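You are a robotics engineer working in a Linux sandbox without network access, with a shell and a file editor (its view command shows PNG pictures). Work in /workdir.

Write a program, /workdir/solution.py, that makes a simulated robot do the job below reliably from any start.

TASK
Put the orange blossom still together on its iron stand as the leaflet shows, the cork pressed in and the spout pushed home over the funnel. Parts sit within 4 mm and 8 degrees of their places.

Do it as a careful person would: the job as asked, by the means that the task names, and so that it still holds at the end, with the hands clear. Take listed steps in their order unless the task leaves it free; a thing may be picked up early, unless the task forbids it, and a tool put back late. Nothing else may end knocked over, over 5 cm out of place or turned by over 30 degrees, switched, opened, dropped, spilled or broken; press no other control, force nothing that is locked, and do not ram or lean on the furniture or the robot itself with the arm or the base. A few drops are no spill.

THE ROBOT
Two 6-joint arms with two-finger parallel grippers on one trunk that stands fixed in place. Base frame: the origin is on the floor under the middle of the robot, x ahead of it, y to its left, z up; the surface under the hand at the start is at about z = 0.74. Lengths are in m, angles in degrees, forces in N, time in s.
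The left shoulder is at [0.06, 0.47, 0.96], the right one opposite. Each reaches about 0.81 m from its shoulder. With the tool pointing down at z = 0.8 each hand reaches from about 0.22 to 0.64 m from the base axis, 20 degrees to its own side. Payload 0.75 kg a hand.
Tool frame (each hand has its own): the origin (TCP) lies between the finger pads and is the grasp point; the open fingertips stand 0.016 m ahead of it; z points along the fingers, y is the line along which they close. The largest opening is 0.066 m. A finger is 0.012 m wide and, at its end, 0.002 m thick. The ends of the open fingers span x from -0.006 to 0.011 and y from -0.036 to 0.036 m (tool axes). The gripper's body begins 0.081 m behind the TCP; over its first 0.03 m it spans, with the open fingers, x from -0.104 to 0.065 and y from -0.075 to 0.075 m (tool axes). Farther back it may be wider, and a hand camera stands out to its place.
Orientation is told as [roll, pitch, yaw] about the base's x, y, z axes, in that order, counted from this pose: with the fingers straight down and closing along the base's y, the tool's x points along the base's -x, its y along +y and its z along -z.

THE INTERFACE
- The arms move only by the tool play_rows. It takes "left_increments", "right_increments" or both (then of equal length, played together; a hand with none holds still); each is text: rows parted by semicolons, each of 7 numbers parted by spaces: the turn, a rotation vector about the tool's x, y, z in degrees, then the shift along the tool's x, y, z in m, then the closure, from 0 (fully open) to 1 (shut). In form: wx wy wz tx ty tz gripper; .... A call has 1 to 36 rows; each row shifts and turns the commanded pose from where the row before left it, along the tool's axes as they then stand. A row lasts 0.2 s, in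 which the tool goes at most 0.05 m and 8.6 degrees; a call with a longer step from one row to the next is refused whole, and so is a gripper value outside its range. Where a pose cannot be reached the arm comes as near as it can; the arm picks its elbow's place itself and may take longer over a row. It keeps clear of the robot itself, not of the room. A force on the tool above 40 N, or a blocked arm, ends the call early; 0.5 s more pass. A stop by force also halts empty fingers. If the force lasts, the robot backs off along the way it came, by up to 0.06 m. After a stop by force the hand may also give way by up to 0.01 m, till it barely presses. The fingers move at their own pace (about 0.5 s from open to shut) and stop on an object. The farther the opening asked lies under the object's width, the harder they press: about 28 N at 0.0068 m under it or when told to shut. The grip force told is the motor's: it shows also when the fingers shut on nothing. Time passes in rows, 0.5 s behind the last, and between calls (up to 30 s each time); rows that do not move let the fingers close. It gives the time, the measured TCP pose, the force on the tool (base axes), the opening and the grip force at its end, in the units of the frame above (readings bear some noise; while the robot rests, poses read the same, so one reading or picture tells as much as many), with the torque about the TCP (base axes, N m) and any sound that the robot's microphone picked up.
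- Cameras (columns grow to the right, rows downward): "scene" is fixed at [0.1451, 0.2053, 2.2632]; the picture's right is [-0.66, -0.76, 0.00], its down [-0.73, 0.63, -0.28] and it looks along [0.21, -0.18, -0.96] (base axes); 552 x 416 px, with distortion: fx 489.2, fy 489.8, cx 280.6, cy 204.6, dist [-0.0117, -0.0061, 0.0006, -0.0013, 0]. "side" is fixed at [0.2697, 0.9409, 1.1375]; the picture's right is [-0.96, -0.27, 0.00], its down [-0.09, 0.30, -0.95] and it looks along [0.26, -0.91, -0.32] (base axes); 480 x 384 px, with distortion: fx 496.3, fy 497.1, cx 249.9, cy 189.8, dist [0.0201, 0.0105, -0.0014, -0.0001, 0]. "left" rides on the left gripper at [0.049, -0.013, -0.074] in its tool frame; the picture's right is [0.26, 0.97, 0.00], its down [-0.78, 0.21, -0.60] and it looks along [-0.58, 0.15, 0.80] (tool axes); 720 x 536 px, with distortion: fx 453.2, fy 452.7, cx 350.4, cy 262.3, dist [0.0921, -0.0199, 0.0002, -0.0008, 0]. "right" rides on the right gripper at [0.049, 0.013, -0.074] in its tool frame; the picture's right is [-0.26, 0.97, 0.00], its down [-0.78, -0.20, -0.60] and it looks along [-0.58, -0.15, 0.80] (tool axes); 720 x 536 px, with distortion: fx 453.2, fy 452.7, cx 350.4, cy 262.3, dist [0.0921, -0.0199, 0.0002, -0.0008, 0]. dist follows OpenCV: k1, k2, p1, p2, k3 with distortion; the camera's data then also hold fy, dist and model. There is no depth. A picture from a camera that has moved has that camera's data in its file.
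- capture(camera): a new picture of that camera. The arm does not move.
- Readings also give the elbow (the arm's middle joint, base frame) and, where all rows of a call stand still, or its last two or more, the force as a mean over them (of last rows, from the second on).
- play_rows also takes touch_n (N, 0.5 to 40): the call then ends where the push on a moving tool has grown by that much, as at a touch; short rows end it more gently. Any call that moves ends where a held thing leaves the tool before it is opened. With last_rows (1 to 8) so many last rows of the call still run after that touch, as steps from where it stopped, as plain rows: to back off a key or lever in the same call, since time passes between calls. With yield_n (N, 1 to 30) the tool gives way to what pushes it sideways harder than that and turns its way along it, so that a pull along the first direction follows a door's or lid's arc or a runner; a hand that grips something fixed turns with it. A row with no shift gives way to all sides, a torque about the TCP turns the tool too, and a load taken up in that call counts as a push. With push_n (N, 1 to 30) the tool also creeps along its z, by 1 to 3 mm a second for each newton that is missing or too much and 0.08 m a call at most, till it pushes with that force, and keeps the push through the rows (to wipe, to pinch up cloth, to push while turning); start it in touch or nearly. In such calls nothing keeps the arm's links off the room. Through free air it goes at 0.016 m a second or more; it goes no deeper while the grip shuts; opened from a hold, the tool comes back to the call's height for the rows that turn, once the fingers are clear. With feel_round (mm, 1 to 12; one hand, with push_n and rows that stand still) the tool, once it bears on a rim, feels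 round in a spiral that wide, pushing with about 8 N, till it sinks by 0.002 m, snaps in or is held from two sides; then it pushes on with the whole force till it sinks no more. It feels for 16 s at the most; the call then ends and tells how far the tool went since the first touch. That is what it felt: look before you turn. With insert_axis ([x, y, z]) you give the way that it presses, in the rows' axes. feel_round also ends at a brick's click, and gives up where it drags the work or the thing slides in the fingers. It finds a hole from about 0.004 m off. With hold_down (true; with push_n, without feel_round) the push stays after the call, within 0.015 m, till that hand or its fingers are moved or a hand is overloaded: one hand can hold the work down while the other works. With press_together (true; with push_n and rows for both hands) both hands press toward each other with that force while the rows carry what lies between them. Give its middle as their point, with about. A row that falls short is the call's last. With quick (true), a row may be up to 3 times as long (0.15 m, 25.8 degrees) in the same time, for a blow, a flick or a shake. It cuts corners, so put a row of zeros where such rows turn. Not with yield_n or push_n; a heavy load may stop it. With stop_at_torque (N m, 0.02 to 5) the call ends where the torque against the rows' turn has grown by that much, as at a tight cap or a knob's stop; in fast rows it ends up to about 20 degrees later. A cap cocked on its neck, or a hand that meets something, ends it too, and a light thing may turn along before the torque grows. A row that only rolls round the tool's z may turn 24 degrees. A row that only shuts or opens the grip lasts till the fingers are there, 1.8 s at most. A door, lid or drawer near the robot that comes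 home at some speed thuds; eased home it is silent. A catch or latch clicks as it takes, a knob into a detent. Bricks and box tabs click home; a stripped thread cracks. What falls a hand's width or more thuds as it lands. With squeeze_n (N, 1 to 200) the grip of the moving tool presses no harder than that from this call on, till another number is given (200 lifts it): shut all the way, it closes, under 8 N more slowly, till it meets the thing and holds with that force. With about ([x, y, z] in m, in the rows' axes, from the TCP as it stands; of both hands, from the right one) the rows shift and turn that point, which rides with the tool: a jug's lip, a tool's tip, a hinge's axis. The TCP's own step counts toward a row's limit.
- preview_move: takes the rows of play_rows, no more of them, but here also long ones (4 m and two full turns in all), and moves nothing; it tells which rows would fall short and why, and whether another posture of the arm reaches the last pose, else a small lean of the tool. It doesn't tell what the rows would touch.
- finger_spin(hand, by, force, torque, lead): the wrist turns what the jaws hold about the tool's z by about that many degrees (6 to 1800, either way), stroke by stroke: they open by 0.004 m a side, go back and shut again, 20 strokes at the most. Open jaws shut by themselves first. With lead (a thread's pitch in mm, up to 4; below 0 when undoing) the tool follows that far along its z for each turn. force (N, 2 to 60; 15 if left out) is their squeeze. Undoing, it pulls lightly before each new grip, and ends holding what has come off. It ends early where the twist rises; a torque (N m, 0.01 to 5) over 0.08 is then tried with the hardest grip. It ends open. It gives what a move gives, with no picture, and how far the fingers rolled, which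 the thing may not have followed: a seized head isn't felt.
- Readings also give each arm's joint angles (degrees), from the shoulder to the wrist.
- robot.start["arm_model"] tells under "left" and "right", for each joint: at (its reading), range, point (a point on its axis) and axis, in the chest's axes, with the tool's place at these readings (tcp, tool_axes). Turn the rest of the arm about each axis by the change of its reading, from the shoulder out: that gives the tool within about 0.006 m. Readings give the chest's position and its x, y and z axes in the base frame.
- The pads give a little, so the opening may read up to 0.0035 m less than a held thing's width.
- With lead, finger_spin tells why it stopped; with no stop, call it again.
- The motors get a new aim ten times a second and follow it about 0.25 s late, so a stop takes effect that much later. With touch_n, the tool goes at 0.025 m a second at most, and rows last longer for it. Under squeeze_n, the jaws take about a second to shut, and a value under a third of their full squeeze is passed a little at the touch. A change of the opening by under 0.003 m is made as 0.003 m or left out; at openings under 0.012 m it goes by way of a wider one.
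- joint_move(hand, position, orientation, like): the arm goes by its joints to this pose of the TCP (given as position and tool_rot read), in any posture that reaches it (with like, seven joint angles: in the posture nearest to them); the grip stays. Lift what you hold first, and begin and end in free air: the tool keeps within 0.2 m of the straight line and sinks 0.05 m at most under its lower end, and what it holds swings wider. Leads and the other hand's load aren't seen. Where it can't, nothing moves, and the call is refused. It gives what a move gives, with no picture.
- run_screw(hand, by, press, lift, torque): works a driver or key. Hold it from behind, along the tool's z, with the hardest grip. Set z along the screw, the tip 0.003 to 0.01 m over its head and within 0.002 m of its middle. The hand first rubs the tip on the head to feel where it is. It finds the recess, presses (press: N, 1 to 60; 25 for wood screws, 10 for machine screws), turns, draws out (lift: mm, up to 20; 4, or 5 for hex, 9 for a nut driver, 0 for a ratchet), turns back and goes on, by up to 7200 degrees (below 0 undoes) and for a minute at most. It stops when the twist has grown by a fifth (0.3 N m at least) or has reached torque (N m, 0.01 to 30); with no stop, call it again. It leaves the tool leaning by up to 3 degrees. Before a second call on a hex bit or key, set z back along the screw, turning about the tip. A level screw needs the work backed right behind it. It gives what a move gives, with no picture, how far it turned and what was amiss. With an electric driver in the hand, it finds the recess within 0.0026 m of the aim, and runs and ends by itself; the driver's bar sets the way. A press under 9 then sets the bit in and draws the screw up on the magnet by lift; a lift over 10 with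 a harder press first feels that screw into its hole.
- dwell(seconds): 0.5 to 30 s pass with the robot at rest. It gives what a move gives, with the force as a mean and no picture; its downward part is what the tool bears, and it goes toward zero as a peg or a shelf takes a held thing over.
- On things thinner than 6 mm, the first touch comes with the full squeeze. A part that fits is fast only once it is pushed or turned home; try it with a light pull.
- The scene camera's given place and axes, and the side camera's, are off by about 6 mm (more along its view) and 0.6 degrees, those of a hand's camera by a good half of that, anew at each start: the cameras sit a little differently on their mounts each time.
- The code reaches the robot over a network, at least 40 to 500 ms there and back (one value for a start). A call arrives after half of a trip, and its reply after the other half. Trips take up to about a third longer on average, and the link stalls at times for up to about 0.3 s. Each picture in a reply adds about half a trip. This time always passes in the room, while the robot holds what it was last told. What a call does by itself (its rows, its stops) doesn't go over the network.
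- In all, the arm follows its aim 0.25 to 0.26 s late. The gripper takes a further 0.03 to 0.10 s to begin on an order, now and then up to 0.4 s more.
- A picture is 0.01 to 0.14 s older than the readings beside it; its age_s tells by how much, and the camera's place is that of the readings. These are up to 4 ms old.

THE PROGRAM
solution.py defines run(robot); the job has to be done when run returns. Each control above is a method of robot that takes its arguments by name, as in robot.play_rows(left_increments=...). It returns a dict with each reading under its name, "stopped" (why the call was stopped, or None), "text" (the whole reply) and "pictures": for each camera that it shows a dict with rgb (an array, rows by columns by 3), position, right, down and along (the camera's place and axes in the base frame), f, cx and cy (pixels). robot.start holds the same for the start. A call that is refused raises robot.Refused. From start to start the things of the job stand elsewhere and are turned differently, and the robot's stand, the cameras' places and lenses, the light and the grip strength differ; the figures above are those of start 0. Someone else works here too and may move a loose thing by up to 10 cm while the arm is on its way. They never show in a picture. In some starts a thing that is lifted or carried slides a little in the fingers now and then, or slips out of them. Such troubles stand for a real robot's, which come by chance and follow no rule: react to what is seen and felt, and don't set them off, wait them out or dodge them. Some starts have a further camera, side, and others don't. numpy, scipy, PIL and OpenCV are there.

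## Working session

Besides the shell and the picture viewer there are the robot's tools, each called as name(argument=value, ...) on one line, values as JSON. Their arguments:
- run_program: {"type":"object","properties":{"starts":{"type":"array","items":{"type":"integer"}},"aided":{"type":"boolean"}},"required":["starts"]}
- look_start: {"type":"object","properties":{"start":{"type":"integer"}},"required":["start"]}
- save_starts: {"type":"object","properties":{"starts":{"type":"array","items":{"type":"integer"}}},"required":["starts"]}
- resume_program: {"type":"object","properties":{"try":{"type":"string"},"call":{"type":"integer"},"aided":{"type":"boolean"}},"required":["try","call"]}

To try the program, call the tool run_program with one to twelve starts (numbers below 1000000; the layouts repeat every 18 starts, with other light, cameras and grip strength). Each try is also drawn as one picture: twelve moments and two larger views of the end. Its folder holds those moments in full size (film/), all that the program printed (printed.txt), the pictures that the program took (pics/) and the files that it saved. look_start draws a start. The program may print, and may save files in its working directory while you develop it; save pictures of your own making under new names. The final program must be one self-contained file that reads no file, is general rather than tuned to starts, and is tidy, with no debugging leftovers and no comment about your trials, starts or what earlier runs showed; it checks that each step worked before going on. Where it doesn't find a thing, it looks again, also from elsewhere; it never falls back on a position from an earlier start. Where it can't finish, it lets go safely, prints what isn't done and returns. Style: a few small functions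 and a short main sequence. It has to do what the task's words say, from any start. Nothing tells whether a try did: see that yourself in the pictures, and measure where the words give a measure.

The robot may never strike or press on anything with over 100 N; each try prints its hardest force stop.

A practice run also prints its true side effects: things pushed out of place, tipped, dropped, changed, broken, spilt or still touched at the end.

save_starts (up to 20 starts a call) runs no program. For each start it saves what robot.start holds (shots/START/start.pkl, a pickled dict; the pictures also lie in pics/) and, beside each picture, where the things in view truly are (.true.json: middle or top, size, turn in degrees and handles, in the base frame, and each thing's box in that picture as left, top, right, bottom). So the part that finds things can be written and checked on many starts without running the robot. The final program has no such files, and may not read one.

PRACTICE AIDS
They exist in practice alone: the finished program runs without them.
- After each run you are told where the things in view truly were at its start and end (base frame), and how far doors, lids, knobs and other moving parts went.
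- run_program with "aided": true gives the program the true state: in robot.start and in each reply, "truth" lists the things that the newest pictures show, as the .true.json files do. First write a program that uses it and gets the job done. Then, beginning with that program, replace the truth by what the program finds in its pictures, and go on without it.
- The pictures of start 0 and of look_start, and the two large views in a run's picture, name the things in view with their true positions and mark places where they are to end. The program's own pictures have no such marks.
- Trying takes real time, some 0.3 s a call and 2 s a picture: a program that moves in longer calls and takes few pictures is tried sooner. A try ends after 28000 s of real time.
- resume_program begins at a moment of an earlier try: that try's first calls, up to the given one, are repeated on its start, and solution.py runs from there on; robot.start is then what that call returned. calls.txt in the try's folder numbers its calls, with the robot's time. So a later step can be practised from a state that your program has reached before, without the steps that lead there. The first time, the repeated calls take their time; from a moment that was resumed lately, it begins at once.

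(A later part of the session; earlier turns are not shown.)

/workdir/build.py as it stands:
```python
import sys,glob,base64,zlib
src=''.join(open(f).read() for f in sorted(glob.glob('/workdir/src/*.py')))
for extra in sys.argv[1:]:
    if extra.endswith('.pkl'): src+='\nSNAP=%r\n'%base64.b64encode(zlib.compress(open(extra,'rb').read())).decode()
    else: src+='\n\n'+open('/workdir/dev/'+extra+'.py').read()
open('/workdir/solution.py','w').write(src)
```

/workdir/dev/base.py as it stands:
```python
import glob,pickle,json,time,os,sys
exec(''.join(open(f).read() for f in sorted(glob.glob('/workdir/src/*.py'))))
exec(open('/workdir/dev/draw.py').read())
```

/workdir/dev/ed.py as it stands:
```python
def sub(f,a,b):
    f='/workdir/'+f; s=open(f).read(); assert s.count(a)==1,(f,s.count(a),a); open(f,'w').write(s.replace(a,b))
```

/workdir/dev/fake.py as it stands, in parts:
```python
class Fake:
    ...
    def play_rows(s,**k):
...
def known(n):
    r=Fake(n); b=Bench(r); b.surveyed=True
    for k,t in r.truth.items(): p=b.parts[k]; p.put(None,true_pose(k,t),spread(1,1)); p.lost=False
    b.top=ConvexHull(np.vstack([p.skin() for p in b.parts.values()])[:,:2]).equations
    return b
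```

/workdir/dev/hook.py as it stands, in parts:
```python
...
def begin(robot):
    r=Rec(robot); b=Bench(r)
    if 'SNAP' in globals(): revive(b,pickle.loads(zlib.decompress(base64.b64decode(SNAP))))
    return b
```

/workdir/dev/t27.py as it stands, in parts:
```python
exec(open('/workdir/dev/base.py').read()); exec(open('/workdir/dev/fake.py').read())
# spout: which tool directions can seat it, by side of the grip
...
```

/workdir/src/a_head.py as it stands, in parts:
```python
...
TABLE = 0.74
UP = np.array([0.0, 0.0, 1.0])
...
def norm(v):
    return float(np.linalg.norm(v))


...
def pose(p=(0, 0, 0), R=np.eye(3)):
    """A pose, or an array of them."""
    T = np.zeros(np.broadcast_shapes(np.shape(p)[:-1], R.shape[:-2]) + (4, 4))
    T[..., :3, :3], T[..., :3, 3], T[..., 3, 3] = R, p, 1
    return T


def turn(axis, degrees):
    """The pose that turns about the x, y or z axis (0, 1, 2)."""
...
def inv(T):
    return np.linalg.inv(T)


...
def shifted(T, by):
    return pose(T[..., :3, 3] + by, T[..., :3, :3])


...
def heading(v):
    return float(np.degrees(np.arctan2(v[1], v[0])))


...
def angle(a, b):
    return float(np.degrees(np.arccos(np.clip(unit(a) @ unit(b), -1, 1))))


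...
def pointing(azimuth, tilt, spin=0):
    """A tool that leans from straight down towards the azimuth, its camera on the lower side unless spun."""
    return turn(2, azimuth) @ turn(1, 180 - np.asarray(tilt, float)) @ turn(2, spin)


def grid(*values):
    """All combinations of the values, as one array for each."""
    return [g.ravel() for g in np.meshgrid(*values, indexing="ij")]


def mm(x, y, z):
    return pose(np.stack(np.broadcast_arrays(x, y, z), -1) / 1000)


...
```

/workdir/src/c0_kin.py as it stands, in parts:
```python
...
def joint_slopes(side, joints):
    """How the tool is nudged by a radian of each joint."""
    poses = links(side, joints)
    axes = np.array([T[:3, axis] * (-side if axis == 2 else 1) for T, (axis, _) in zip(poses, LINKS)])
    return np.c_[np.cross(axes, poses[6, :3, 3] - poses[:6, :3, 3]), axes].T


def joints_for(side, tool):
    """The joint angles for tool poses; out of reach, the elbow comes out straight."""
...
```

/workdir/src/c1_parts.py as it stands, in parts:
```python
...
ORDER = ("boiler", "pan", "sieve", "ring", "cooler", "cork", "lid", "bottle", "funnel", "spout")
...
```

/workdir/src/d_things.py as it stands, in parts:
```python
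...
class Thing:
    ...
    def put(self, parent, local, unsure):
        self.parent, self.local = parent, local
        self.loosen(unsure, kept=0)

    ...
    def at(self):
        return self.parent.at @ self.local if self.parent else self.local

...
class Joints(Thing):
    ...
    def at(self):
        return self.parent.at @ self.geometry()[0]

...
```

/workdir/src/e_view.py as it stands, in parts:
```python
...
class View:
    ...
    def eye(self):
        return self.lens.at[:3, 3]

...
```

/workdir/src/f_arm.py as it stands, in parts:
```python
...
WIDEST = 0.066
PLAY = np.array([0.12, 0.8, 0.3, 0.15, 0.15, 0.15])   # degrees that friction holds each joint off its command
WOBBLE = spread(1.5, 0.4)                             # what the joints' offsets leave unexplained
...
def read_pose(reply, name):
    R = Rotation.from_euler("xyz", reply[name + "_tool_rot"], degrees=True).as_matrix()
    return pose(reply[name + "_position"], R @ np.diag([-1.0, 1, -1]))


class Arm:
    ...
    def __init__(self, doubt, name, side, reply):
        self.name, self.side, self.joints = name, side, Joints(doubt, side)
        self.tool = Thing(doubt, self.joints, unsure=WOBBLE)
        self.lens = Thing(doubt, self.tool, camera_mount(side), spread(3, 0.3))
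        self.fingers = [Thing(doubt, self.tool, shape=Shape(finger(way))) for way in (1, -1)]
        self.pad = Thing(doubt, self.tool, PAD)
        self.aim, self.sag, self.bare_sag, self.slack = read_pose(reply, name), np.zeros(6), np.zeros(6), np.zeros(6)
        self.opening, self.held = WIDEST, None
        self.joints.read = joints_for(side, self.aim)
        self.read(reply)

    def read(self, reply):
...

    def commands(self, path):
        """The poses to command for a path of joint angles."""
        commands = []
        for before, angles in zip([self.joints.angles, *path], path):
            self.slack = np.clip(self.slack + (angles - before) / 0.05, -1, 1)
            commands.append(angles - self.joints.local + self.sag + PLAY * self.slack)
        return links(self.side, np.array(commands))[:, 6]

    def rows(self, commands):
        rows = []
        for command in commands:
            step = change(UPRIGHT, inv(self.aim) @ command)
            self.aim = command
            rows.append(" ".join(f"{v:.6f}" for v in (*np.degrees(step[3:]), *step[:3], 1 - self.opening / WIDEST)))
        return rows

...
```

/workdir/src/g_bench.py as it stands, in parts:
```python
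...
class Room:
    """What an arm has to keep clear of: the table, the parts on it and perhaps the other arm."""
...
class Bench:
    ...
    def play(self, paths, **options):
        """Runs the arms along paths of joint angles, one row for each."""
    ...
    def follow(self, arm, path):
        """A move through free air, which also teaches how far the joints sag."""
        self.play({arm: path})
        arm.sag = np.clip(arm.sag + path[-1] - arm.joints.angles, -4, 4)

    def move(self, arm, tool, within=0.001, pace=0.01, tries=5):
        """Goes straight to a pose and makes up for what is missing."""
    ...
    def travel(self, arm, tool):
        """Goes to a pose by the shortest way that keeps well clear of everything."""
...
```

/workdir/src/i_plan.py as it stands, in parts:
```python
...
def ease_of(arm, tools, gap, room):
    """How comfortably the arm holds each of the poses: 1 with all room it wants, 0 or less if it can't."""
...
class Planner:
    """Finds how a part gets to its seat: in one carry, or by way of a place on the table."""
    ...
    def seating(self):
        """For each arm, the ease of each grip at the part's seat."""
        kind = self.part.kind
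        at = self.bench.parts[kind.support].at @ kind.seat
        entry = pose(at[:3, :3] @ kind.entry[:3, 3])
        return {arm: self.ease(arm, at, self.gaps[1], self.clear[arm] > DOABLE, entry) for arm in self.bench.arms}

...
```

```bash
cd /workdir && cat > dev/t29.py <<'E'
exec(open('/workdir/dev/base.py').read())
np.set_printoptions(precision=2,suppress=True,linewidth=200,sign=' ',floatmode='fixed')
T=pickle.load(open('/workdir/runs/015_start17/tape.pkl','rb'))
for n,s in(('left',1),('right',-1)):
    P=[t for t in T if t[0]=='play' and t[2]==n]
    A=np.vstack([(np.linalg.inv(joint_slopes(s,t[4]).T)*np.radians(t[3]-t[4]))[:3] for t in P]); F=np.concatenate([t[7] for t in P])
    K=np.linalg.lstsq(A,F,rcond=None)[0]; print(n,'K',K,'res',(F-A@K).reshape(-1,3).std(0),'of',F.reshape(-1,3).std(0))
    L=[t for t in T if t[0]=='look' and t[2]==n]
    A=np.vstack([np.c_[t[9][:3,:3],np.eye(3)] for t in L]); y=np.concatenate([t[8][:3,3]-t[9][:3,3] for t in L])
    x=np.linalg.lstsq(A,y,rcond=None)[0]; print('mount',x*1000,'res',1000*(y-A@x).reshape(-1,3).std(0))
    # drift of a resting arm
    last=None; out=[]
    for t in T:
        if t[2]!=n: continue
        if t[0]=='play': last=t[4]
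        elif last is not None: out.append(joints_for(s,t[9])-last)
    print('rest drift',np.std(out,0),abs(np.array(out)).max(0))
    # end offsets by direction, long free moves
    for held in(False,True):
      for j in range(6):
        r={1:[],-1:[]}
        for a,b in zip(P,P[1:]):
            path=b[5]
            if len(path)>2 and bool(b[6])==held:
                d=np.diff(np.r_[a[4][j],path[:,j]]); d=d[abs(d)>1e-6]
                if len(d) and abs(d[-4:].sum())>1.0: r[int(np.sign(d[-1]))].append((b[3]-b[4])[j])
        if held==False: print('  held',held,j+1,*['%+d: n%d %.2f +-%.2f'%(k,len(v),np.mean(v),np.std(v)) for k,v in r.items() if v])
E
python3 dev/t29.py
```

```text
left K [-17.11 -39.76 -44.33  66.93  99.50  13.68] res [ 3.38  2.82  2.67] of [ 4.70  4.51  2.96]
mount [ 48.59 -12.88 -73.88   0.97  -0.95  -0.65] res [ 0.20  0.17  0.32]
rest drift [ 0.04  0.12  0.20  0.05  0.09  0.04] [ 0.14  0.38  0.64  0.17  0.36  0.14]
  held False 1 +1: n12 0.19 +-0.41 -1: n16 0.28 +-0.48
  held False 2 +1: n23 0.55 +-0.42 -1: n10 -1.06 +-0.82
  held False 3 +1: n20 0.33 +-0.65 -1: n15 -0.49 +-0.71
  held False 4 +1: n13 -0.68 +-0.40 -1: n12 -0.49 +-0.52
  held False 5 +1: n18 0.16 +-0.29 -1: n18 -0.26 +-0.40
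  held False 6 +1: n13 0.31 +-0.45 -1: n15 0.24 +-0.43
right K [-31.00 -30.32 -29.44  41.79  78.73  16.87] res [ 3.18  3.04  3.20] of [ 4.53  4.59  3.70]
mount [ 48.59  12.83 -74.03   0.05  -0.49   0.08] res [ 0.18  0.17  0.22]
rest drift [ 0.05  0.14  0.20  0.06  0.09  0.06] [ 0.16  0.47  0.57  0.23  0.36  0.22]
  held False 1 +1: n11 -0.10 +-0.26 -1: n14 -0.03 +-0.33
  held False 2 +1: n22 0.31 +-0.32 -1: n9 -1.41 +-0.89
  held False 3 +1: n17 0.98 +-0.57 -1: n13 -0.16 +-0.54
  held False 4 +1: n17 -0.12 +-0.56 -1: n7 -0.21 +-0.46
  held False 5 +1: n12 0.08 +-0.29 -1: n19 -0.54 +-0.32
  held False 6 +1: n10 0.34 +-0.50 -1: n17 -0.01 +-0.44
```

```bash
cd /workdir && cat > dev/x5.py <<'E'
def run(robot):
    b=begin(robot); r=b.robot; a=b.arms[0]; out=[]
    b.travel(a,pose((0.47,0.05,0.95))@pointing(-50,25))
    def rec(tag,d):
        a.read(d); out.append((tag,d['clock'],joints_for(1,a.aim),np.array(d['left_joint angles']),a.joints.read.copy(),d['left_position'],d['left_contact_force'],d['left_torque']))
    Z='0 0 0 0 0 0 0'
    for i in range(4): rec('dwell',r.dwell(seconds=0.5))
    for i in range(6): rec('zero1',r.play_rows(left_increments=Z))
    for i in range(3): rec('zero8',r.play_rows(left_increments=';'.join([Z]*8)))
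    for i in range(4): rec('other',r.play_rows(right_increments='0 0 0 %f 0 0 0'%(0.01*(-1)**i)))
    def step(tag,by,n=1,z=0):
        c=[shifted(a.aim,np.array(by)*(k+1)/n) for k in range(n)]; c+=[c[-1]]*z
        rec(tag,r.play_rows(left_increments=';'.join(a.rows(c))))
    for i in range(10): step('down1',(0,0,-0.002))
    for i in range(10): step('x1',(0.001,0,0))
    for i in range(8): step('x1z',(0.001,0,0),1,3)
    for i in range(8): step('-x1',(-0.002,0,0))
    pickle.dump(out,open('out.pkl','wb'))
E
python3 build.py draw hook x5
```

```text
(no output)
```

run_program(starts=[17], aided=true)

```text
start 17: the program ran to its end; ended at 60 s after 54 calls; force stops 0; side effects: none; picture: runs/016_start17/film.png
truly, at the start (base frame, m): iron stand middle [0.504, -0.019, 0.748], turned -93.0 degrees; copper boiler middle [0.44, 0.438, 0.79], turned 18.0 degrees; blossom pan middle [0.686, 0.383, 0.776], turned 161.0 degrees; sieve disc middle [0.323, 0.169, 0.755], turned 120.0 degrees; cork ring middle [0.489, 0.241, 0.745], turned 178.0 degrees; copper cooler middle [0.623, -0.396, 0.792], turned 169.0 degrees; copper lid middle [0.407, -0.457, 0.765], turned -75.0 degrees; blossom water bottle middle [0.498, -0.262, 0.792], turned 95.0 degrees; tin funnel middle [0.654, -0.138, 0.763], turned -144.0 degrees; spout pipe middle [0.329, -0.027, 0.748], turned -82.0 degrees; cork stopper middle [0.344, -0.318, 0.753], turned 179.0 degrees; stopper block middle [0.335, -0.2, 0.749], turned -90.0 degrees; funnel block middle [0.345, -0.115, 0.751], turned -90.0 degrees
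truly, at the end (base frame, m): iron stand middle [0.504, -0.019, 0.748], turned -93.0 degrees; copper boiler middle [0.44, 0.438, 0.79], turned 18.0 degrees; blossom pan middle [0.686, 0.383, 0.776], turned 161.0 degrees; sieve disc middle [0.323, 0.169, 0.755], turned 120.0 degrees; cork ring middle [0.489, 0.241, 0.745], turned 178.0 degrees; copper cooler middle [0.623, -0.396, 0.792], turned 169.0 degrees; copper lid middle [0.407, -0.457, 0.765], turned -75.0 degrees; blossom water bottle middle [0.498, -0.262, 0.792], turned 95.0 degrees; tin funnel middle [0.654, -0.138, 0.763], turned -144.0 degrees; spout pipe middle [0.329, -0.027, 0.748], turned -82.0 degrees; cork stopper middle [0.344, -0.318, 0.753], turned 179.0 degrees; funnel block middle [0.345, -0.115, 0.751], turned -90.0 degrees; stopper block middle [0.335, -0.2, 0.749], turned -90.0 degrees; leaflet middle [0.832, -0.024, 0.873], turned -93.0 degrees
```

```bash
cd /workdir && python3 - <<'E'
import pickle,numpy as np
np.set_printoptions(precision=2,suppress=True,linewidth=200,sign=' ',floatmode='fixed')
O=pickle.load(open('runs/016_start17/out.pkl','rb'))
for tag,c,cmd,ja,read,p,F,M in O: print('%-5s %.1f'%(tag,c),np.round(1000*(np.array(p)-O[0][5]),1),'q',read-O[0][4],'e',cmd-read,F)
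print(O[0][3],O[0][4])
E
```

```text
dwell 4.0 [ 0.00  0.00  0.00] q [ 0.00  0.00  0.00  0.00  0.00  0.00] e [-0.01  1.15 -1.20 -0.18 -0.04  0.07] [-5.8, 4.9, 0.0]
dwell 5.2 [ 0.20 -0.10  0.10] q [-0.01 -0.02  0.04  0.02 -0.12 -0.02] e [-0.00  1.17 -1.24 -0.20  0.08  0.09] [-5.3, 4.6, -0.1]
dwell 6.4 [ 0.40 -0.20  0.20] q [-0.02  0.02 -0.05  0.02 -0.07 -0.03] e [ 0.01  1.13 -1.15 -0.21  0.03  0.10] [-4.3, 2.9, -0.5]
dwell 7.5 [ 0.60 -0.30  0.30] q [-0.03  0.06 -0.14  0.02 -0.02 -0.04] e [ 0.01  1.09 -1.06 -0.21 -0.01  0.11] [-3.9, 3.8, 0.0]
zero1 8.4 [ 0.70 -0.40  0.30] q [-0.01  0.03 -0.05 -0.02 -0.18  0.09] e [ 0.00  1.13 -1.15 -0.17  0.14 -0.02] [-3.3, 3.6, 0.6]
zero1 9.2 [ 0.90 -0.60  0.20] q [-0.01  0.09 -0.14 -0.02 -0.16  0.09] e [ 0.00  1.06 -1.06 -0.17  0.12 -0.02] [-4.0, 2.6, -0.4]
zero1 10.1 [ 1.00 -0.70  0.20] q [-0.01  0.12 -0.19 -0.02 -0.13  0.09] e [-0.00  1.03 -1.00 -0.16  0.10 -0.02] [-3.8, 3.3, -0.2]
zero1 11.0 [ 1.10 -0.70  0.20] q [-0.02  0.14 -0.22 -0.02 -0.12  0.08] e [ 0.01  1.01 -0.98 -0.17  0.08 -0.01] [-2.0, 2.6, 1.4]
zero1 11.8 [ 1.20 -0.70  0.20] q [-0.03  0.15 -0.25 -0.01 -0.11  0.07] e [ 0.02  1.00 -0.95 -0.17  0.07 -0.00] [-2.8, 3.3, 0.1]
zero1 12.7 [ 1.30 -0.80  0.10] q [-0.03  0.19 -0.29 -0.01 -0.11  0.07] e [ 0.02  0.96 -0.91 -0.17  0.07 -0.01] [-2.8, 2.4, -0.1]
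zero8 15.1 [ 1.40 -0.80  0.10] q [-0.04  0.20 -0.31 -0.01 -0.10  0.07] e [ 0.02  0.95 -0.89 -0.18  0.06  0.00] [-2.6, 2.7, -0.2]
zero8 17.4 [ 1.60 -0.90 -0.10] q [-0.05  0.26 -0.36 -0.00 -0.10  0.06] e [ 0.03  0.89 -0.83 -0.18  0.06  0.01] [-1.9, 2.0, 0.5]
zero8 19.6 [ 1.70 -0.90 -0.30] q [-0.05  0.28 -0.37  0.00 -0.12  0.04] e [ 0.04  0.87 -0.83 -0.18  0.08  0.02] [-1.5, 1.7, 1.0]
other 20.5 [ 1.70 -0.90 -0.30] q [-0.05  0.28 -0.37  0.00 -0.12  0.04] e [ 0.04  0.87 -0.83 -0.18  0.08  0.02] [-1.7, 0.6, 0.1]
other 21.4 [ 1.80 -0.90 -0.40] q [-0.06  0.30 -0.38  0.00 -0.12  0.03] e [ 0.05  0.85 -0.82 -0.19  0.09  0.03] [-2.1, 1.7, -0.4]
other 22.2 [ 1.80 -0.80 -0.70] q [-0.07  0.30 -0.32  0.01 -0.18  0.02] e [ 0.06  0.85 -0.88 -0.20  0.15  0.05] [-0.1, 1.9, 0.5]
other 23.1 [ 1.80 -0.80 -0.80] q [-0.07  0.30 -0.30  0.01 -0.20  0.02] e [ 0.06  0.85 -0.89 -0.20  0.16  0.05] [-1.8, 1.6, -0.2]
down1 23.9 [ 2.10 -1.10 -0.70] q [-0.07  0.33 -0.34  0.03 -0.29  0.01] e [ 0.06  0.91 -0.61 -0.20 -0.08  0.04] [-0.8, 1.3, 0.9]
down1 24.8 [ 2.90 -2.00 -0.80] q [-0.04  0.34 -0.22 -0.06 -0.83  0.08] e [ 0.02  0.99 -0.49 -0.10  0.13 -0.05] [1.7, -2.0, 2.4]
down1 25.7 [ 3.20 -2.00 -2.00] q [-0.06  0.44 -0.15 -0.04 -0.99  0.04] e [ 0.05  0.98 -0.32 -0.11 -0.03 -0.03] [-0.1, 1.7, 1.3]
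down1 26.5 [ 3.80 -2.60 -3.70] q [-0.06  0.63 -0.12 -0.01 -1.31  0.02] e [ 0.05  0.88 -0.12 -0.12 -0.03 -0.03] [-0.1, -0.1, 2.7]
down1 27.4 [ 4.00 -3.00 -4.70] q [-0.05  0.77 -0.16 -0.02 -1.41  0.03] e [ 0.03  0.83  0.15 -0.11 -0.25 -0.06] [0.4, -1.4, 2.1]
down1 28.2 [ 4.40 -3.20 -6.40] q [-0.06  0.93 -0.11 -0.00 -1.62 -0.00] e [ 0.05  0.76  0.33 -0.11 -0.36 -0.05] [-0.4, -0.5, 2.6]
down1 29.1 [ 4.50 -3.60 -8.90] q [-0.04  1.12  0.05 -0.00 -1.98  0.00] e [ 0.03  0.67  0.39 -0.10 -0.33 -0.07] [1.6, -1.4, 2.0]
down1 30.0 [  4.20  -3.20 -10.90] q [-0.05  1.11  0.46  0.02 -2.38 -0.03] e [ 0.03  0.79  0.19 -0.11 -0.25 -0.06] [0.7, -0.6, 3.6]
down1 30.9 [  4.50  -3.70 -12.60] q [-0.03  1.31  0.45  0.02 -2.56 -0.02] e [ 0.02  0.69  0.42 -0.09 -0.38 -0.08] [0.0, -0.5, 2.1]
down1 31.7 [  5.00  -3.50 -14.00] q [-0.09  1.42  0.53  0.05 -2.75 -0.11] e [ 0.07  0.68  0.56 -0.12 -0.51 -0.02] [0.2, -1.3, 2.7]
x1    32.6 [  4.80  -3.60 -17.10] q [-0.07  1.68  0.63  0.09 -2.91 -0.22] e [-0.02  0.57  0.19 -0.12 -0.23 -0.00] [-1.1, 0.9, 2.0]
x1    33.5 [  4.80  -3.60 -17.90] q [-0.07  1.78  0.59  0.07 -2.87 -0.21] e [-0.10  0.62 -0.03 -0.06 -0.16 -0.10] [-4.8, 3.5, 0.1]
x1    34.3 [  5.20  -3.30 -19.40] q [-0.12  1.93  0.59  0.09 -2.92 -0.28] e [-0.13  0.62 -0.29 -0.05  0.01 -0.13] [-6.2, 5.9, -0.5]
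x1    35.2 [  6.10  -2.90 -20.10] q [-0.22  2.10  0.41  0.13 -2.80 -0.39] e [-0.11  0.60 -0.37 -0.05  0.00 -0.10] [-5.9, 5.6, -0.1]
x1    36.1 [  7.70  -2.80 -20.20] q [-0.36  2.27  0.15  0.22 -2.81 -0.56] e [-0.05  0.58 -0.38 -0.10  0.13 -0.02] [-5.1, 6.2, -1.1]
x1    37.0 [  9.40  -3.00 -20.30] q [-0.48  2.57 -0.34  0.27 -2.61 -0.70] e [-0.01  0.44 -0.16 -0.11  0.05  0.02] [-6.8, 5.7, -1.6]
x1    37.8 [ 10.70  -2.90 -20.50] q [-0.59  2.82 -0.78  0.31 -2.32 -0.81] e [ 0.02  0.34  0.01 -0.11 -0.12  0.05] [-6.6, 5.4, -1.1]
x1    38.7 [ 11.10  -2.70 -21.00] q [-0.64  2.88 -0.78  0.33 -2.38 -0.87] e [-0.01  0.44 -0.26 -0.10  0.05  0.02] [-5.8, 5.4, -1.9]
x1    39.6 [ 11.40  -2.40 -20.80] q [-0.68  2.87 -0.80  0.36 -2.34 -0.92] e [-0.04  0.60 -0.51 -0.09  0.14 -0.01] [-6.8, 5.9, -1.7]
x1    40.4 [ 12.70  -2.40 -20.30] q [-0.78  3.05 -1.21  0.40 -2.11 -1.03] e [-0.02  0.58 -0.38 -0.10  0.03  0.01] [-6.7, 5.9, -1.6]
x1z   41.9 [ 14.10  -3.80 -20.80] q [-0.78  3.51 -1.91  0.39 -1.87 -1.01] e [-0.10  0.28  0.05 -0.05 -0.09 -0.10] [-7.0, 6.0, -1.0]
x1z   43.3 [ 14.40  -3.90 -20.60] q [-0.80  3.50 -1.90  0.41 -1.96 -1.04] e [-0.16  0.45 -0.24 -0.04  0.12 -0.15] [-5.3, 5.3, -0.6]
x1z   45.1 [ 16.20  -2.90 -20.80] q [-1.02  3.70 -2.25  0.50 -1.71 -1.29] e [-0.02  0.40 -0.17 -0.10 -0.01  0.01] [-6.0, 5.7, -0.7]
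x1z   46.5 [ 16.70  -2.90 -21.20] q [-1.05  3.80 -2.34  0.52 -1.71 -1.33] e [-0.06  0.46 -0.35 -0.08  0.12 -0.03] [-5.9, 4.9, -0.5]
x1z   48.0 [ 18.20  -1.80 -20.70] q [-1.26  3.85 -2.52  0.62 -1.56 -1.57] e [ 0.07  0.57 -0.45 -0.15  0.10  0.12] [-6.7, 6.0, -0.9]
x1z   49.6 [ 19.50  -2.90 -20.20] q [-1.27  4.20 -3.24  0.61 -1.20 -1.56] e [ 0.01  0.38 -0.02 -0.10 -0.14  0.02] [-6.8, 5.4, -0.8]
x1z   51.0 [ 19.80  -3.00 -20.00] q [-1.29  4.19 -3.24  0.64 -1.29 -1.59] e [-0.05  0.55 -0.31 -0.10  0.08 -0.03] [-6.6, 5.7, -0.7]
x1z   52.5 [ 21.10  -2.40 -20.50] q [-1.43  4.40 -3.53  0.69 -1.10 -1.75] e [ 0.02  0.51 -0.30 -0.12  0.02  0.05] [-6.8, 6.4, -0.2]
-x1   53.4 [ 21.30  -2.50 -20.50] q [-1.44  4.38 -3.47  0.72 -1.24 -1.78] e [ 0.18  0.20  0.21 -0.21 -0.10  0.24] [-4.0, 4.4, 0.0]
-x1   54.2 [ 20.50  -3.20 -20.60] q [-1.36  4.44 -3.58  0.78 -1.08 -1.73] e [ 0.25 -0.18  0.88 -0.34 -0.51  0.37] [0.4, 0.6, 0.4]
-x1   55.1 [ 18.20  -3.80 -23.40] q [-1.13  4.48 -3.19  0.63 -1.22 -1.45] e [ 0.17 -0.54  1.06 -0.25 -0.61  0.25] [3.2, -3.2, 1.9]
-x1   56.0 [ 16.10  -3.40 -26.30] q [-1.02  4.42 -2.61  0.67 -1.44 -1.41] e [ 0.22 -0.79  1.02 -0.37 -0.64  0.39] [3.8, -3.2, 2.1]
-x1   57.0 [ 13.80  -2.70 -29.60] q [-0.88  4.30 -1.83  0.53 -1.82 -1.13] e [ 0.23 -0.98  0.79 -0.30 -0.51  0.28] [4.1, -4.4, 1.1]
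-x1   57.9 [ 11.60  -2.00 -34.10] q [-0.75  4.34 -1.12  0.43 -2.17 -0.98] e [ 0.26 -1.33  0.62 -0.27 -0.39  0.31] [5.7, -5.0, 0.7]
-x1   58.7 [ 10.00  -2.10 -36.60] q [-0.65  4.37 -0.74  0.49 -2.38 -0.95] e [ 0.31 -1.67  0.78 -0.41 -0.42  0.45] [6.3, -4.5, -1.0]
-x1   59.6 [  8.00  -1.70 -39.00] q [-0.51  4.26 -0.13  0.42 -2.69 -0.80] e [ 0.34 -1.86  0.69 -0.41 -0.34  0.49] [7.1, -6.2, 0.3]
[44.90 31.20  0.00 69.60  2.80 54.70 -6.20] [44.86 31.07 69.77  2.93 54.70 -6.28]
```

```bash
cd /workdir && python3 - <<'E'
exec(open('/workdir/dev/ed.py').read())
sub('src/f_arm.py','PLAY = np.array([0.12, 0.8, 0.3, 0.15, 0.15, 0.15])   #','PLAY = np.array([0.14, 1.1, 0.5, 0.13, 0.22, 0.18])   #')
sub('src/f_arm.py','self.aim, self.sag, self.bare_sag, self.slack = read_pose(reply, name), np.zeros(6), np.zeros(6), np.zeros(6)','self.aim, self.sag, self.bare_sag, self.slack = read_pose(reply, name), np.zeros(6), np.zeros(6), np.zeros(6)')
sub('src/f_arm.py','''        commands = []
        for before, angles in zip([self.joints.angles, *path], path):
            self.slack = np.clip(self.slack + (angles - before) / 0.05, -1, 1)
''','''        commands, self.slack = [], np.clip((self.lag() - self.sag) / PLAY, -1, 1)
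        for before, angles in zip([self.joints.angles, *path], path):
            self.slack = np.clip(self.slack + (angles - before) / 0.15, -1, 1)
''')
sub('src/f_arm.py','''    def commands(self, path):''','''    def lag(self):
        return joints_for(self.side, self.aim) - self.joints.read

    def learn(self, moved):
        """Takes the sag from how far the joints trail their command after a move."""
        lag = self.lag()
        self.sag = self.sag + np.minimum(abs(moved), 1) * (lag - self.sag - PLAY * self.slack)
        self.sag = np.clip(np.clip(self.sag, lag - PLAY, lag + PLAY), -5, 5)

    def commands(self, path):''')
sub('src/g_bench.py','''        self.play({arm: path})
        arm.sag = np.clip(arm.sag + path[-1] - arm.joints.angles, -4, 4)
''','''        before = arm.joints.read
        self.play({arm: path})
        arm.learn(arm.joints.read - before)
''')
E
cat > dev/x5.py <<'E'
def run(robot):
    b=begin(robot); rng=np.random.default_rng(0); a=b.arms[0]
    for G in (pose((0.47,0.05,0.95))@pointing(-50,25),):
      b.travel(a,shifted(G,0.03*UP))
      for step,pace in ((0.003,0.01),(0.003,0.001),(0.006,0.002),(0.006,0.01))*3:
        g=shifted(G,np.r_[rng.normal(0,0.002,2),0]); out=[]
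        b.move(a,shifted(G,0.022*UP),tries=1)
        for k in range(int(0.018/step)):
            h=a.tool.at[2,3]-g[2,3]
            b.move(a,shifted(g,(h-step)*UP),pace=pace,tries=1); e=1000*(a.tool.at[:3,3]-g[:3,3]); out.append('%4.1f@%2.0f'%(norm(e[:2]),e[2]))
        print(step,pace,*out)
E
python3 build.py draw hook x5
```

```text
(no output)
```

run_program(starts=[17], aided=true)

```text
start 17: the program ran to its end; ended at 66 s after 55 calls; force stops 0; side effects: none; picture: runs/017_start17/film.png
truly, at the start (base frame, m): iron stand middle [0.504, -0.019, 0.748], turned -93.0 degrees; copper boiler middle [0.44, 0.438, 0.79], turned 18.0 degrees; blossom pan middle [0.686, 0.383, 0.776], turned 161.0 degrees; sieve disc middle [0.323, 0.169, 0.755], turned 120.0 degrees; cork ring middle [0.489, 0.241, 0.745], turned 178.0 degrees; copper cooler middle [0.623, -0.396, 0.792], turned 169.0 degrees; copper lid middle [0.407, -0.457, 0.765], turned -75.0 degrees; blossom water bottle middle [0.498, -0.262, 0.792], turned 95.0 degrees; tin funnel middle [0.654, -0.138, 0.763], turned -144.0 degrees; spout pipe middle [0.329, -0.027, 0.748], turned -82.0 degrees; cork stopper middle [0.344, -0.318, 0.753], turned 179.0 degrees; stopper block middle [0.335, -0.2, 0.749], turned -90.0 degrees; funnel block middle [0.345, -0.115, 0.751], turned -90.0 degrees
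truly, at the end (base frame, m): iron stand middle [0.504, -0.019, 0.748], turned -93.0 degrees; copper boiler middle [0.44, 0.438, 0.79], turned 18.0 degrees; blossom pan middle [0.686, 0.383, 0.776], turned 161.0 degrees; sieve disc middle [0.323, 0.169, 0.755], turned 120.0 degrees; cork ring middle [0.489, 0.241, 0.745], turned 178.0 degrees; copper cooler middle [0.623, -0.396, 0.792], turned 169.0 degrees; copper lid middle [0.407, -0.457, 0.765], turned -75.0 degrees; blossom water bottle middle [0.498, -0.262, 0.792], turned 95.0 degrees; tin funnel middle [0.654, -0.138, 0.763], turned -144.0 degrees; spout pipe middle [0.329, -0.027, 0.748], turned -82.0 degrees; cork stopper middle [0.344, -0.318, 0.753], turned 179.0 degrees; stopper block middle [0.335, -0.2, 0.749], turned -90.0 degrees; funnel block middle [0.345, -0.115, 0.751], turned -90.0 degrees; leaflet middle [0.832, -0.024, 0.873], turned -93.0 degrees
0.003 0.01  1.5@14  2.8@14  0.7@ 7  0.5@ 6  0.7@ 4
0.003 0.001  1.0@17  1.1@15  0.8@14  0.6@12  1.5@10
0.006 0.002  1.1@12  1.0@ 8
0.006 0.01  0.7@19  0.7@12
0.003 0.01  0.9@16  2.0@12  1.9@14  1.1@11  1.4@11
0.003 0.001  1.6@15  0.7@11  1.5@15  0.6@11  0.6@ 7
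0.006 0.002  2.9@11  0.6@ 8
0.006 0.01  0.0@14  0.6@ 9
0.003 0.01  0.7@16  0.9@15  1.1@12  1.0@ 9  0.5@ 7
0.003 0.001  1.7@15  1.9@ 9  0.8@ 9  0.2@ 8  0.4@ 5
0.006 0.002  2.1@11  1.1@ 5
0.006 0.01  0.5@16  1.1@12
```

```bash
cd /workdir && cat > dev/t30.py <<'E'
exec(open('/workdir/dev/base.py').read()); exec(open('/workdir/dev/fake.py').read())
b=known(17)
for p in b.parts.values(): p.put(None,shifted(p.at,(0,0,-1)),0)
around,height,tilt,way,spin=grid(range(0,360,10),[15,19,23],range(30,151,15),(90,),(0,180))
for x,y in ((0.47,0.0),(0.5,0.0),(0.5,0.04),(0.5,-0.04),(0.53,0)):
  for yaw in (70,90,110,130):
    b.parts['stand'].put(None,pose((x,y,TABLE))@turn(2,yaw)@mm(60,0,0),0)
    for n in ORDER[:5]: p=b.parts[n]; p.put(b.parts[p.kind.support],p.kind.seat,0)
    p=b.parts['cork']; p.put(None,pose((0.42,-0.3,TABLE))@p.kind.rests[0],0); pl=Planner(b,p); s=pl.seating(); a=b.arms[1]
    out=' '.join('%d:%.1f/%.1f'%(t,*(max(0,s[a][(tilt==t)&(spin==k)].max()) for k in(0,180))) for t in range(30,151,15))
    # brace
    c=b.parts['cooler']; room=Room(b,[c]); az,tl,sp=grid((-30,-15,0,15,30),(45,60,75,90),(0,180))
    G=c.at@turn(2,az)@mm(-57,0,34)@pointing(0,tl,sp)@mm(0,0,-16); e=ease_of(a,G,WIDEST,room)
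    print(x,y,yaw,out,'| brace',' '.join('%d:%.1f'%(t,max(0,e[(az==0)&(tl==t)].max())) for t in(45,60,75,90)))
for a in b.arms: print(' '.join('%d:%.1f/%.1f'%(t,*(max(0,pl.taking[a][(tilt==t)&(spin==k)].max()) for k in(0,180))) for t in range(30,151,15)))
p.put(None,pose((0.42,-0.3,TABLE))@p.kind.rests[1],0); pl=Planner(b,p); a=b.arms[1]
print('lying',' '.join('%d:%.1f/%.1f'%(t,*(max(0,pl.taking[a][(tilt==t)&(spin==k)].max()) for k in(0,180))) for t in range(30,151,15)))
E
OMP_NUM_THREADS=1 python3 dev/t30.py
```

```text
0.47 0.0 70 30:1.0/1.0 45:1.0/1.0 60:1.0/1.0 75:1.0/1.0 90:1.0/1.0 105:1.0/1.0 120:1.0/1.0 135:0.4/0.4 150:0.1/0.1 | brace 45:1.0 60:1.0 75:1.0 90:1.0
0.47 0.0 90 30:1.0/1.0 45:1.0/1.0 60:1.0/1.0 75:1.0/1.0 90:1.0/1.0 105:1.0/1.0 120:1.0/1.0 135:0.6/0.5 150:0.1/0.1 | brace 45:1.0 60:1.0 75:1.0 90:1.0
0.47 0.0 110 30:1.0/1.0 45:1.0/1.0 60:1.0/1.0 75:1.0/1.0 90:1.0/1.0 105:1.0/1.0 120:1.0/1.0 135:0.6/0.4 150:0.1/0.1 | brace 45:1.0 60:1.0 75:1.0 90:0.8
0.47 0.0 130 30:0.4/0.5 45:1.0/1.0 60:1.0/1.0 75:1.0/1.0 90:1.0/1.0 105:1.0/1.0 120:0.8/1.0 135:0.3/0.2 150:0.0/0.0 | brace 45:0.0 60:0.0 75:0.0 90:0.0
0.5 0.0 70 30:1.0/1.0 45:1.0/1.0 60:1.0/1.0 75:1.0/1.0 90:1.0/1.0 105:1.0/1.0 120:1.0/1.0 135:0.6/0.5 150:0.1/0.1 | brace 45:1.0 60:1.0 75:1.0 90:1.0
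0.5 0.0 90 30:1.0/1.0 45:1.0/1.0 60:1.0/1.0 75:1.0/1.0 90:1.0/1.0 105:1.0/1.0 120:1.0/1.0 135:0.6/0.4 150:0.1/0.1 | brace 45:1.0 60:1.0 75:1.0 90:1.0
0.5 0.0 110 30:1.0/1.0 45:1.0/1.0 60:1.0/1.0 75:1.0/1.0 90:1.0/1.0 105:1.0/1.0 120:1.0/1.0 135:0.5/0.3 150:0.0/0.0 | brace 45:0.9 60:0.9 75:0.7 90:0.4
0.5 0.0 130 30:0.3/0.3 45:0.8/1.0 60:1.0/1.0 75:1.0/1.0 90:1.0/1.0 105:1.0/1.0 120:0.7/0.7 135:0.1/0.1 150:0.0/0.0 | brace 45:0.0 60:0.0 75:0.0 90:0.0
0.5 0.04 70 30:1.0/1.0 45:1.0/1.0 60:1.0/1.0 75:1.0/1.0 90:1.0/1.0 105:1.0/1.0 120:1.0/1.0 135:0.6/0.5 150:0.1/0.1 | brace 45:1.0 60:1.0 75:1.0 90:1.0
0.5 0.04 90 30:1.0/1.0 45:1.0/1.0 60:1.0/1.0 75:1.0/1.0 90:1.0/1.0 105:1.0/1.0 120:1.0/1.0 135:0.6/0.4 150:0.1/0.0 | brace 45:1.0 60:1.0 75:1.0 90:1.0
0.5 0.04 110 30:0.6/0.9 45:1.0/1.0 60:1.0/1.0 75:1.0/1.0 90:1.0/1.0 105:1.0/1.0 120:0.9/1.0 135:0.4/0.3 150:0.0/0.0 | brace 45:0.0 60:0.4 75:0.3 90:0.0
0.5 0.04 130 30:0.1/0.1 45:0.6/0.6 60:1.0/1.0 75:1.0/1.0 90:1.0/1.0 105:1.0/1.0 120:0.6/0.5 135:0.1/0.1 150:0.0/0.0 | brace 45:0.0 60:0.0 75:0.0 90:0.0
0.5 -0.04 70 30:1.0/1.0 45:1.0/1.0 60:1.0/1.0 75:1.0/1.0 90:1.0/1.0 105:1.0/1.0 120:1.0/1.0 135:0.4/0.4 150:0.1/0.1 | brace 45:1.0 60:1.0 75:1.0 90:1.0
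0.5 -0.04 90 30:1.0/1.0 45:1.0/1.0 60:1.0/1.0 75:1.0/1.0 90:1.0/1.0 105:1.0/1.0 120:1.0/1.0 135:0.6/0.5 150:0.1/0.1 | brace 45:1.0 60:1.0 75:1.0 90:1.0
0.5 -0.04 110 30:1.0/1.0 45:1.0/1.0 60:1.0/1.0 75:1.0/1.0 90:1.0/1.0 105:1.0/1.0 120:1.0/1.0 135:0.6/0.3 150:0.1/0.1 | brace 45:1.0 60:1.0 75:0.9 90:0.6
0.5 -0.04 130 30:0.4/0.4 45:1.0/1.0 60:1.0/1.0 75:1.0/1.0 90:1.0/1.0 105:1.0/1.0 120:0.8/0.9 135:0.2/0.1 150:0.1/0.0 | brace 45:0.0 60:0.0 75:0.0 90:0.0
0.53 0 70 30:1.0/1.0 45:1.0/1.0 60:1.0/1.0 75:1.0/1.0 90:1.0/1.0 105:1.0/1.0 120:1.0/1.0 135:0.6/0.5 150:0.1/0.1 | brace 45:1.0 60:1.0 75:1.0 90:1.0
0.53 0 90 30:1.0/1.0 45:1.0/1.0 60:1.0/1.0 75:1.0/1.0 90:1.0/1.0 105:1.0/1.0 120:1.0/1.0 135:0.5/0.4 150:0.1/0.0 | brace 45:1.0 60:1.0 75:1.0 90:1.0
0.53 0 110 30:0.5/0.7 45:1.0/1.0 60:1.0/1.0 75:1.0/1.0 90:1.0/1.0 105:1.0/1.0 120:1.0/1.0 135:0.5/0.2 150:0.0/0.0 | brace 45:0.0 60:0.0 75:0.0 90:0.0
0.53 0 130 30:0.1/0.1 45:0.5/0.6 60:1.0/1.0 75:1.0/1.0 90:1.0/1.0 105:1.0/1.0 120:0.5/0.4 135:0.1/0.1 150:0.0/0.0 | brace 45:0.0 60:0.0 75:0.0 90:0.0
30:0.0/0.0 45:0.0/0.0 60:0.0/0.0 75:0.0/0.0 90:0.0/0.0 105:0.0/0.0 120:0.0/0.0 135:0.0/0.0 150:0.0/0.0
30:0.0/0.0 45:0.0/0.0 60:0.0/0.0 75:0.0/0.0 90:0.1/0.1 105:0.0/0.1 120:0.0/0.1 135:0.1/1.0 150:1.0/1.0
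lying 30:0.0/0.0 45:0.1/0.4 60:1.0/0.4 75:1.0/0.6 90:1.0/1.0 105:0.8/0.8 120:0.4/0.5 135:0.5/0.1 150:0.1/0.1
```

```bash
cd /workdir && cat > dev/t31.py <<'E'
exec(open('/workdir/dev/base.py').read())
np.set_printoptions(precision=1,suppress=True,linewidth=200,sign=' ',floatmode='fixed')
T=pickle.load(open('/workdir/runs/015_start17/tape.pkl','rb'))
for t in T:
    if t[0]=='look' and t[1] in(20,89,90,100,155,156,215,249,270,271,280,281,290,291,300,301,308,313,360,405): print(t[1],*['%s %.1f/%.1f'%(k,heading(t[4][k][:3,0]),angle(t[4][k][:3,2],UP)) for k in('stand','boiler','pan','cooler')])
E
python3 dev/t31.py
```

```text
89 stand -93.5/0.2 boiler 86.8/0.3 pan 5.1/0.3 cooler 168.3/0.3
90 stand -93.6/0.3 boiler 86.8/0.3 pan 5.1/0.3 cooler 168.3/0.3
155 stand -93.6/0.2 boiler -93.8/0.4 pan -43.6/0.1 cooler 168.5/0.2
156 stand -93.6/0.2 boiler -93.8/0.3 pan -43.6/0.1 cooler 168.4/0.2
215 stand -93.6/0.2 boiler -93.7/0.4 pan -93.6/0.1 cooler 168.5/0.2
249 stand -93.6/0.1 boiler -94.2/0.3 pan -94.6/0.2 cooler 168.5/0.2
281 stand -93.5/0.1 boiler -95.2/0.0 pan -96.4/0.5 cooler -96.3/0.4
308 stand -93.4/0.2 boiler -94.8/0.2 pan -95.6/1.0 cooler -96.0/0.8
313 stand -93.4/0.2 boiler -94.8/0.2 pan -95.7/1.0 cooler -95.7/0.5
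360 stand -93.2/0.1 boiler -94.6/0.4 pan -95.7/1.0 cooler -96.0/0.1
405 stand -93.2/0.1 boiler -94.6/0.3 pan -95.5/0.4 cooler -95.7/0.2
```

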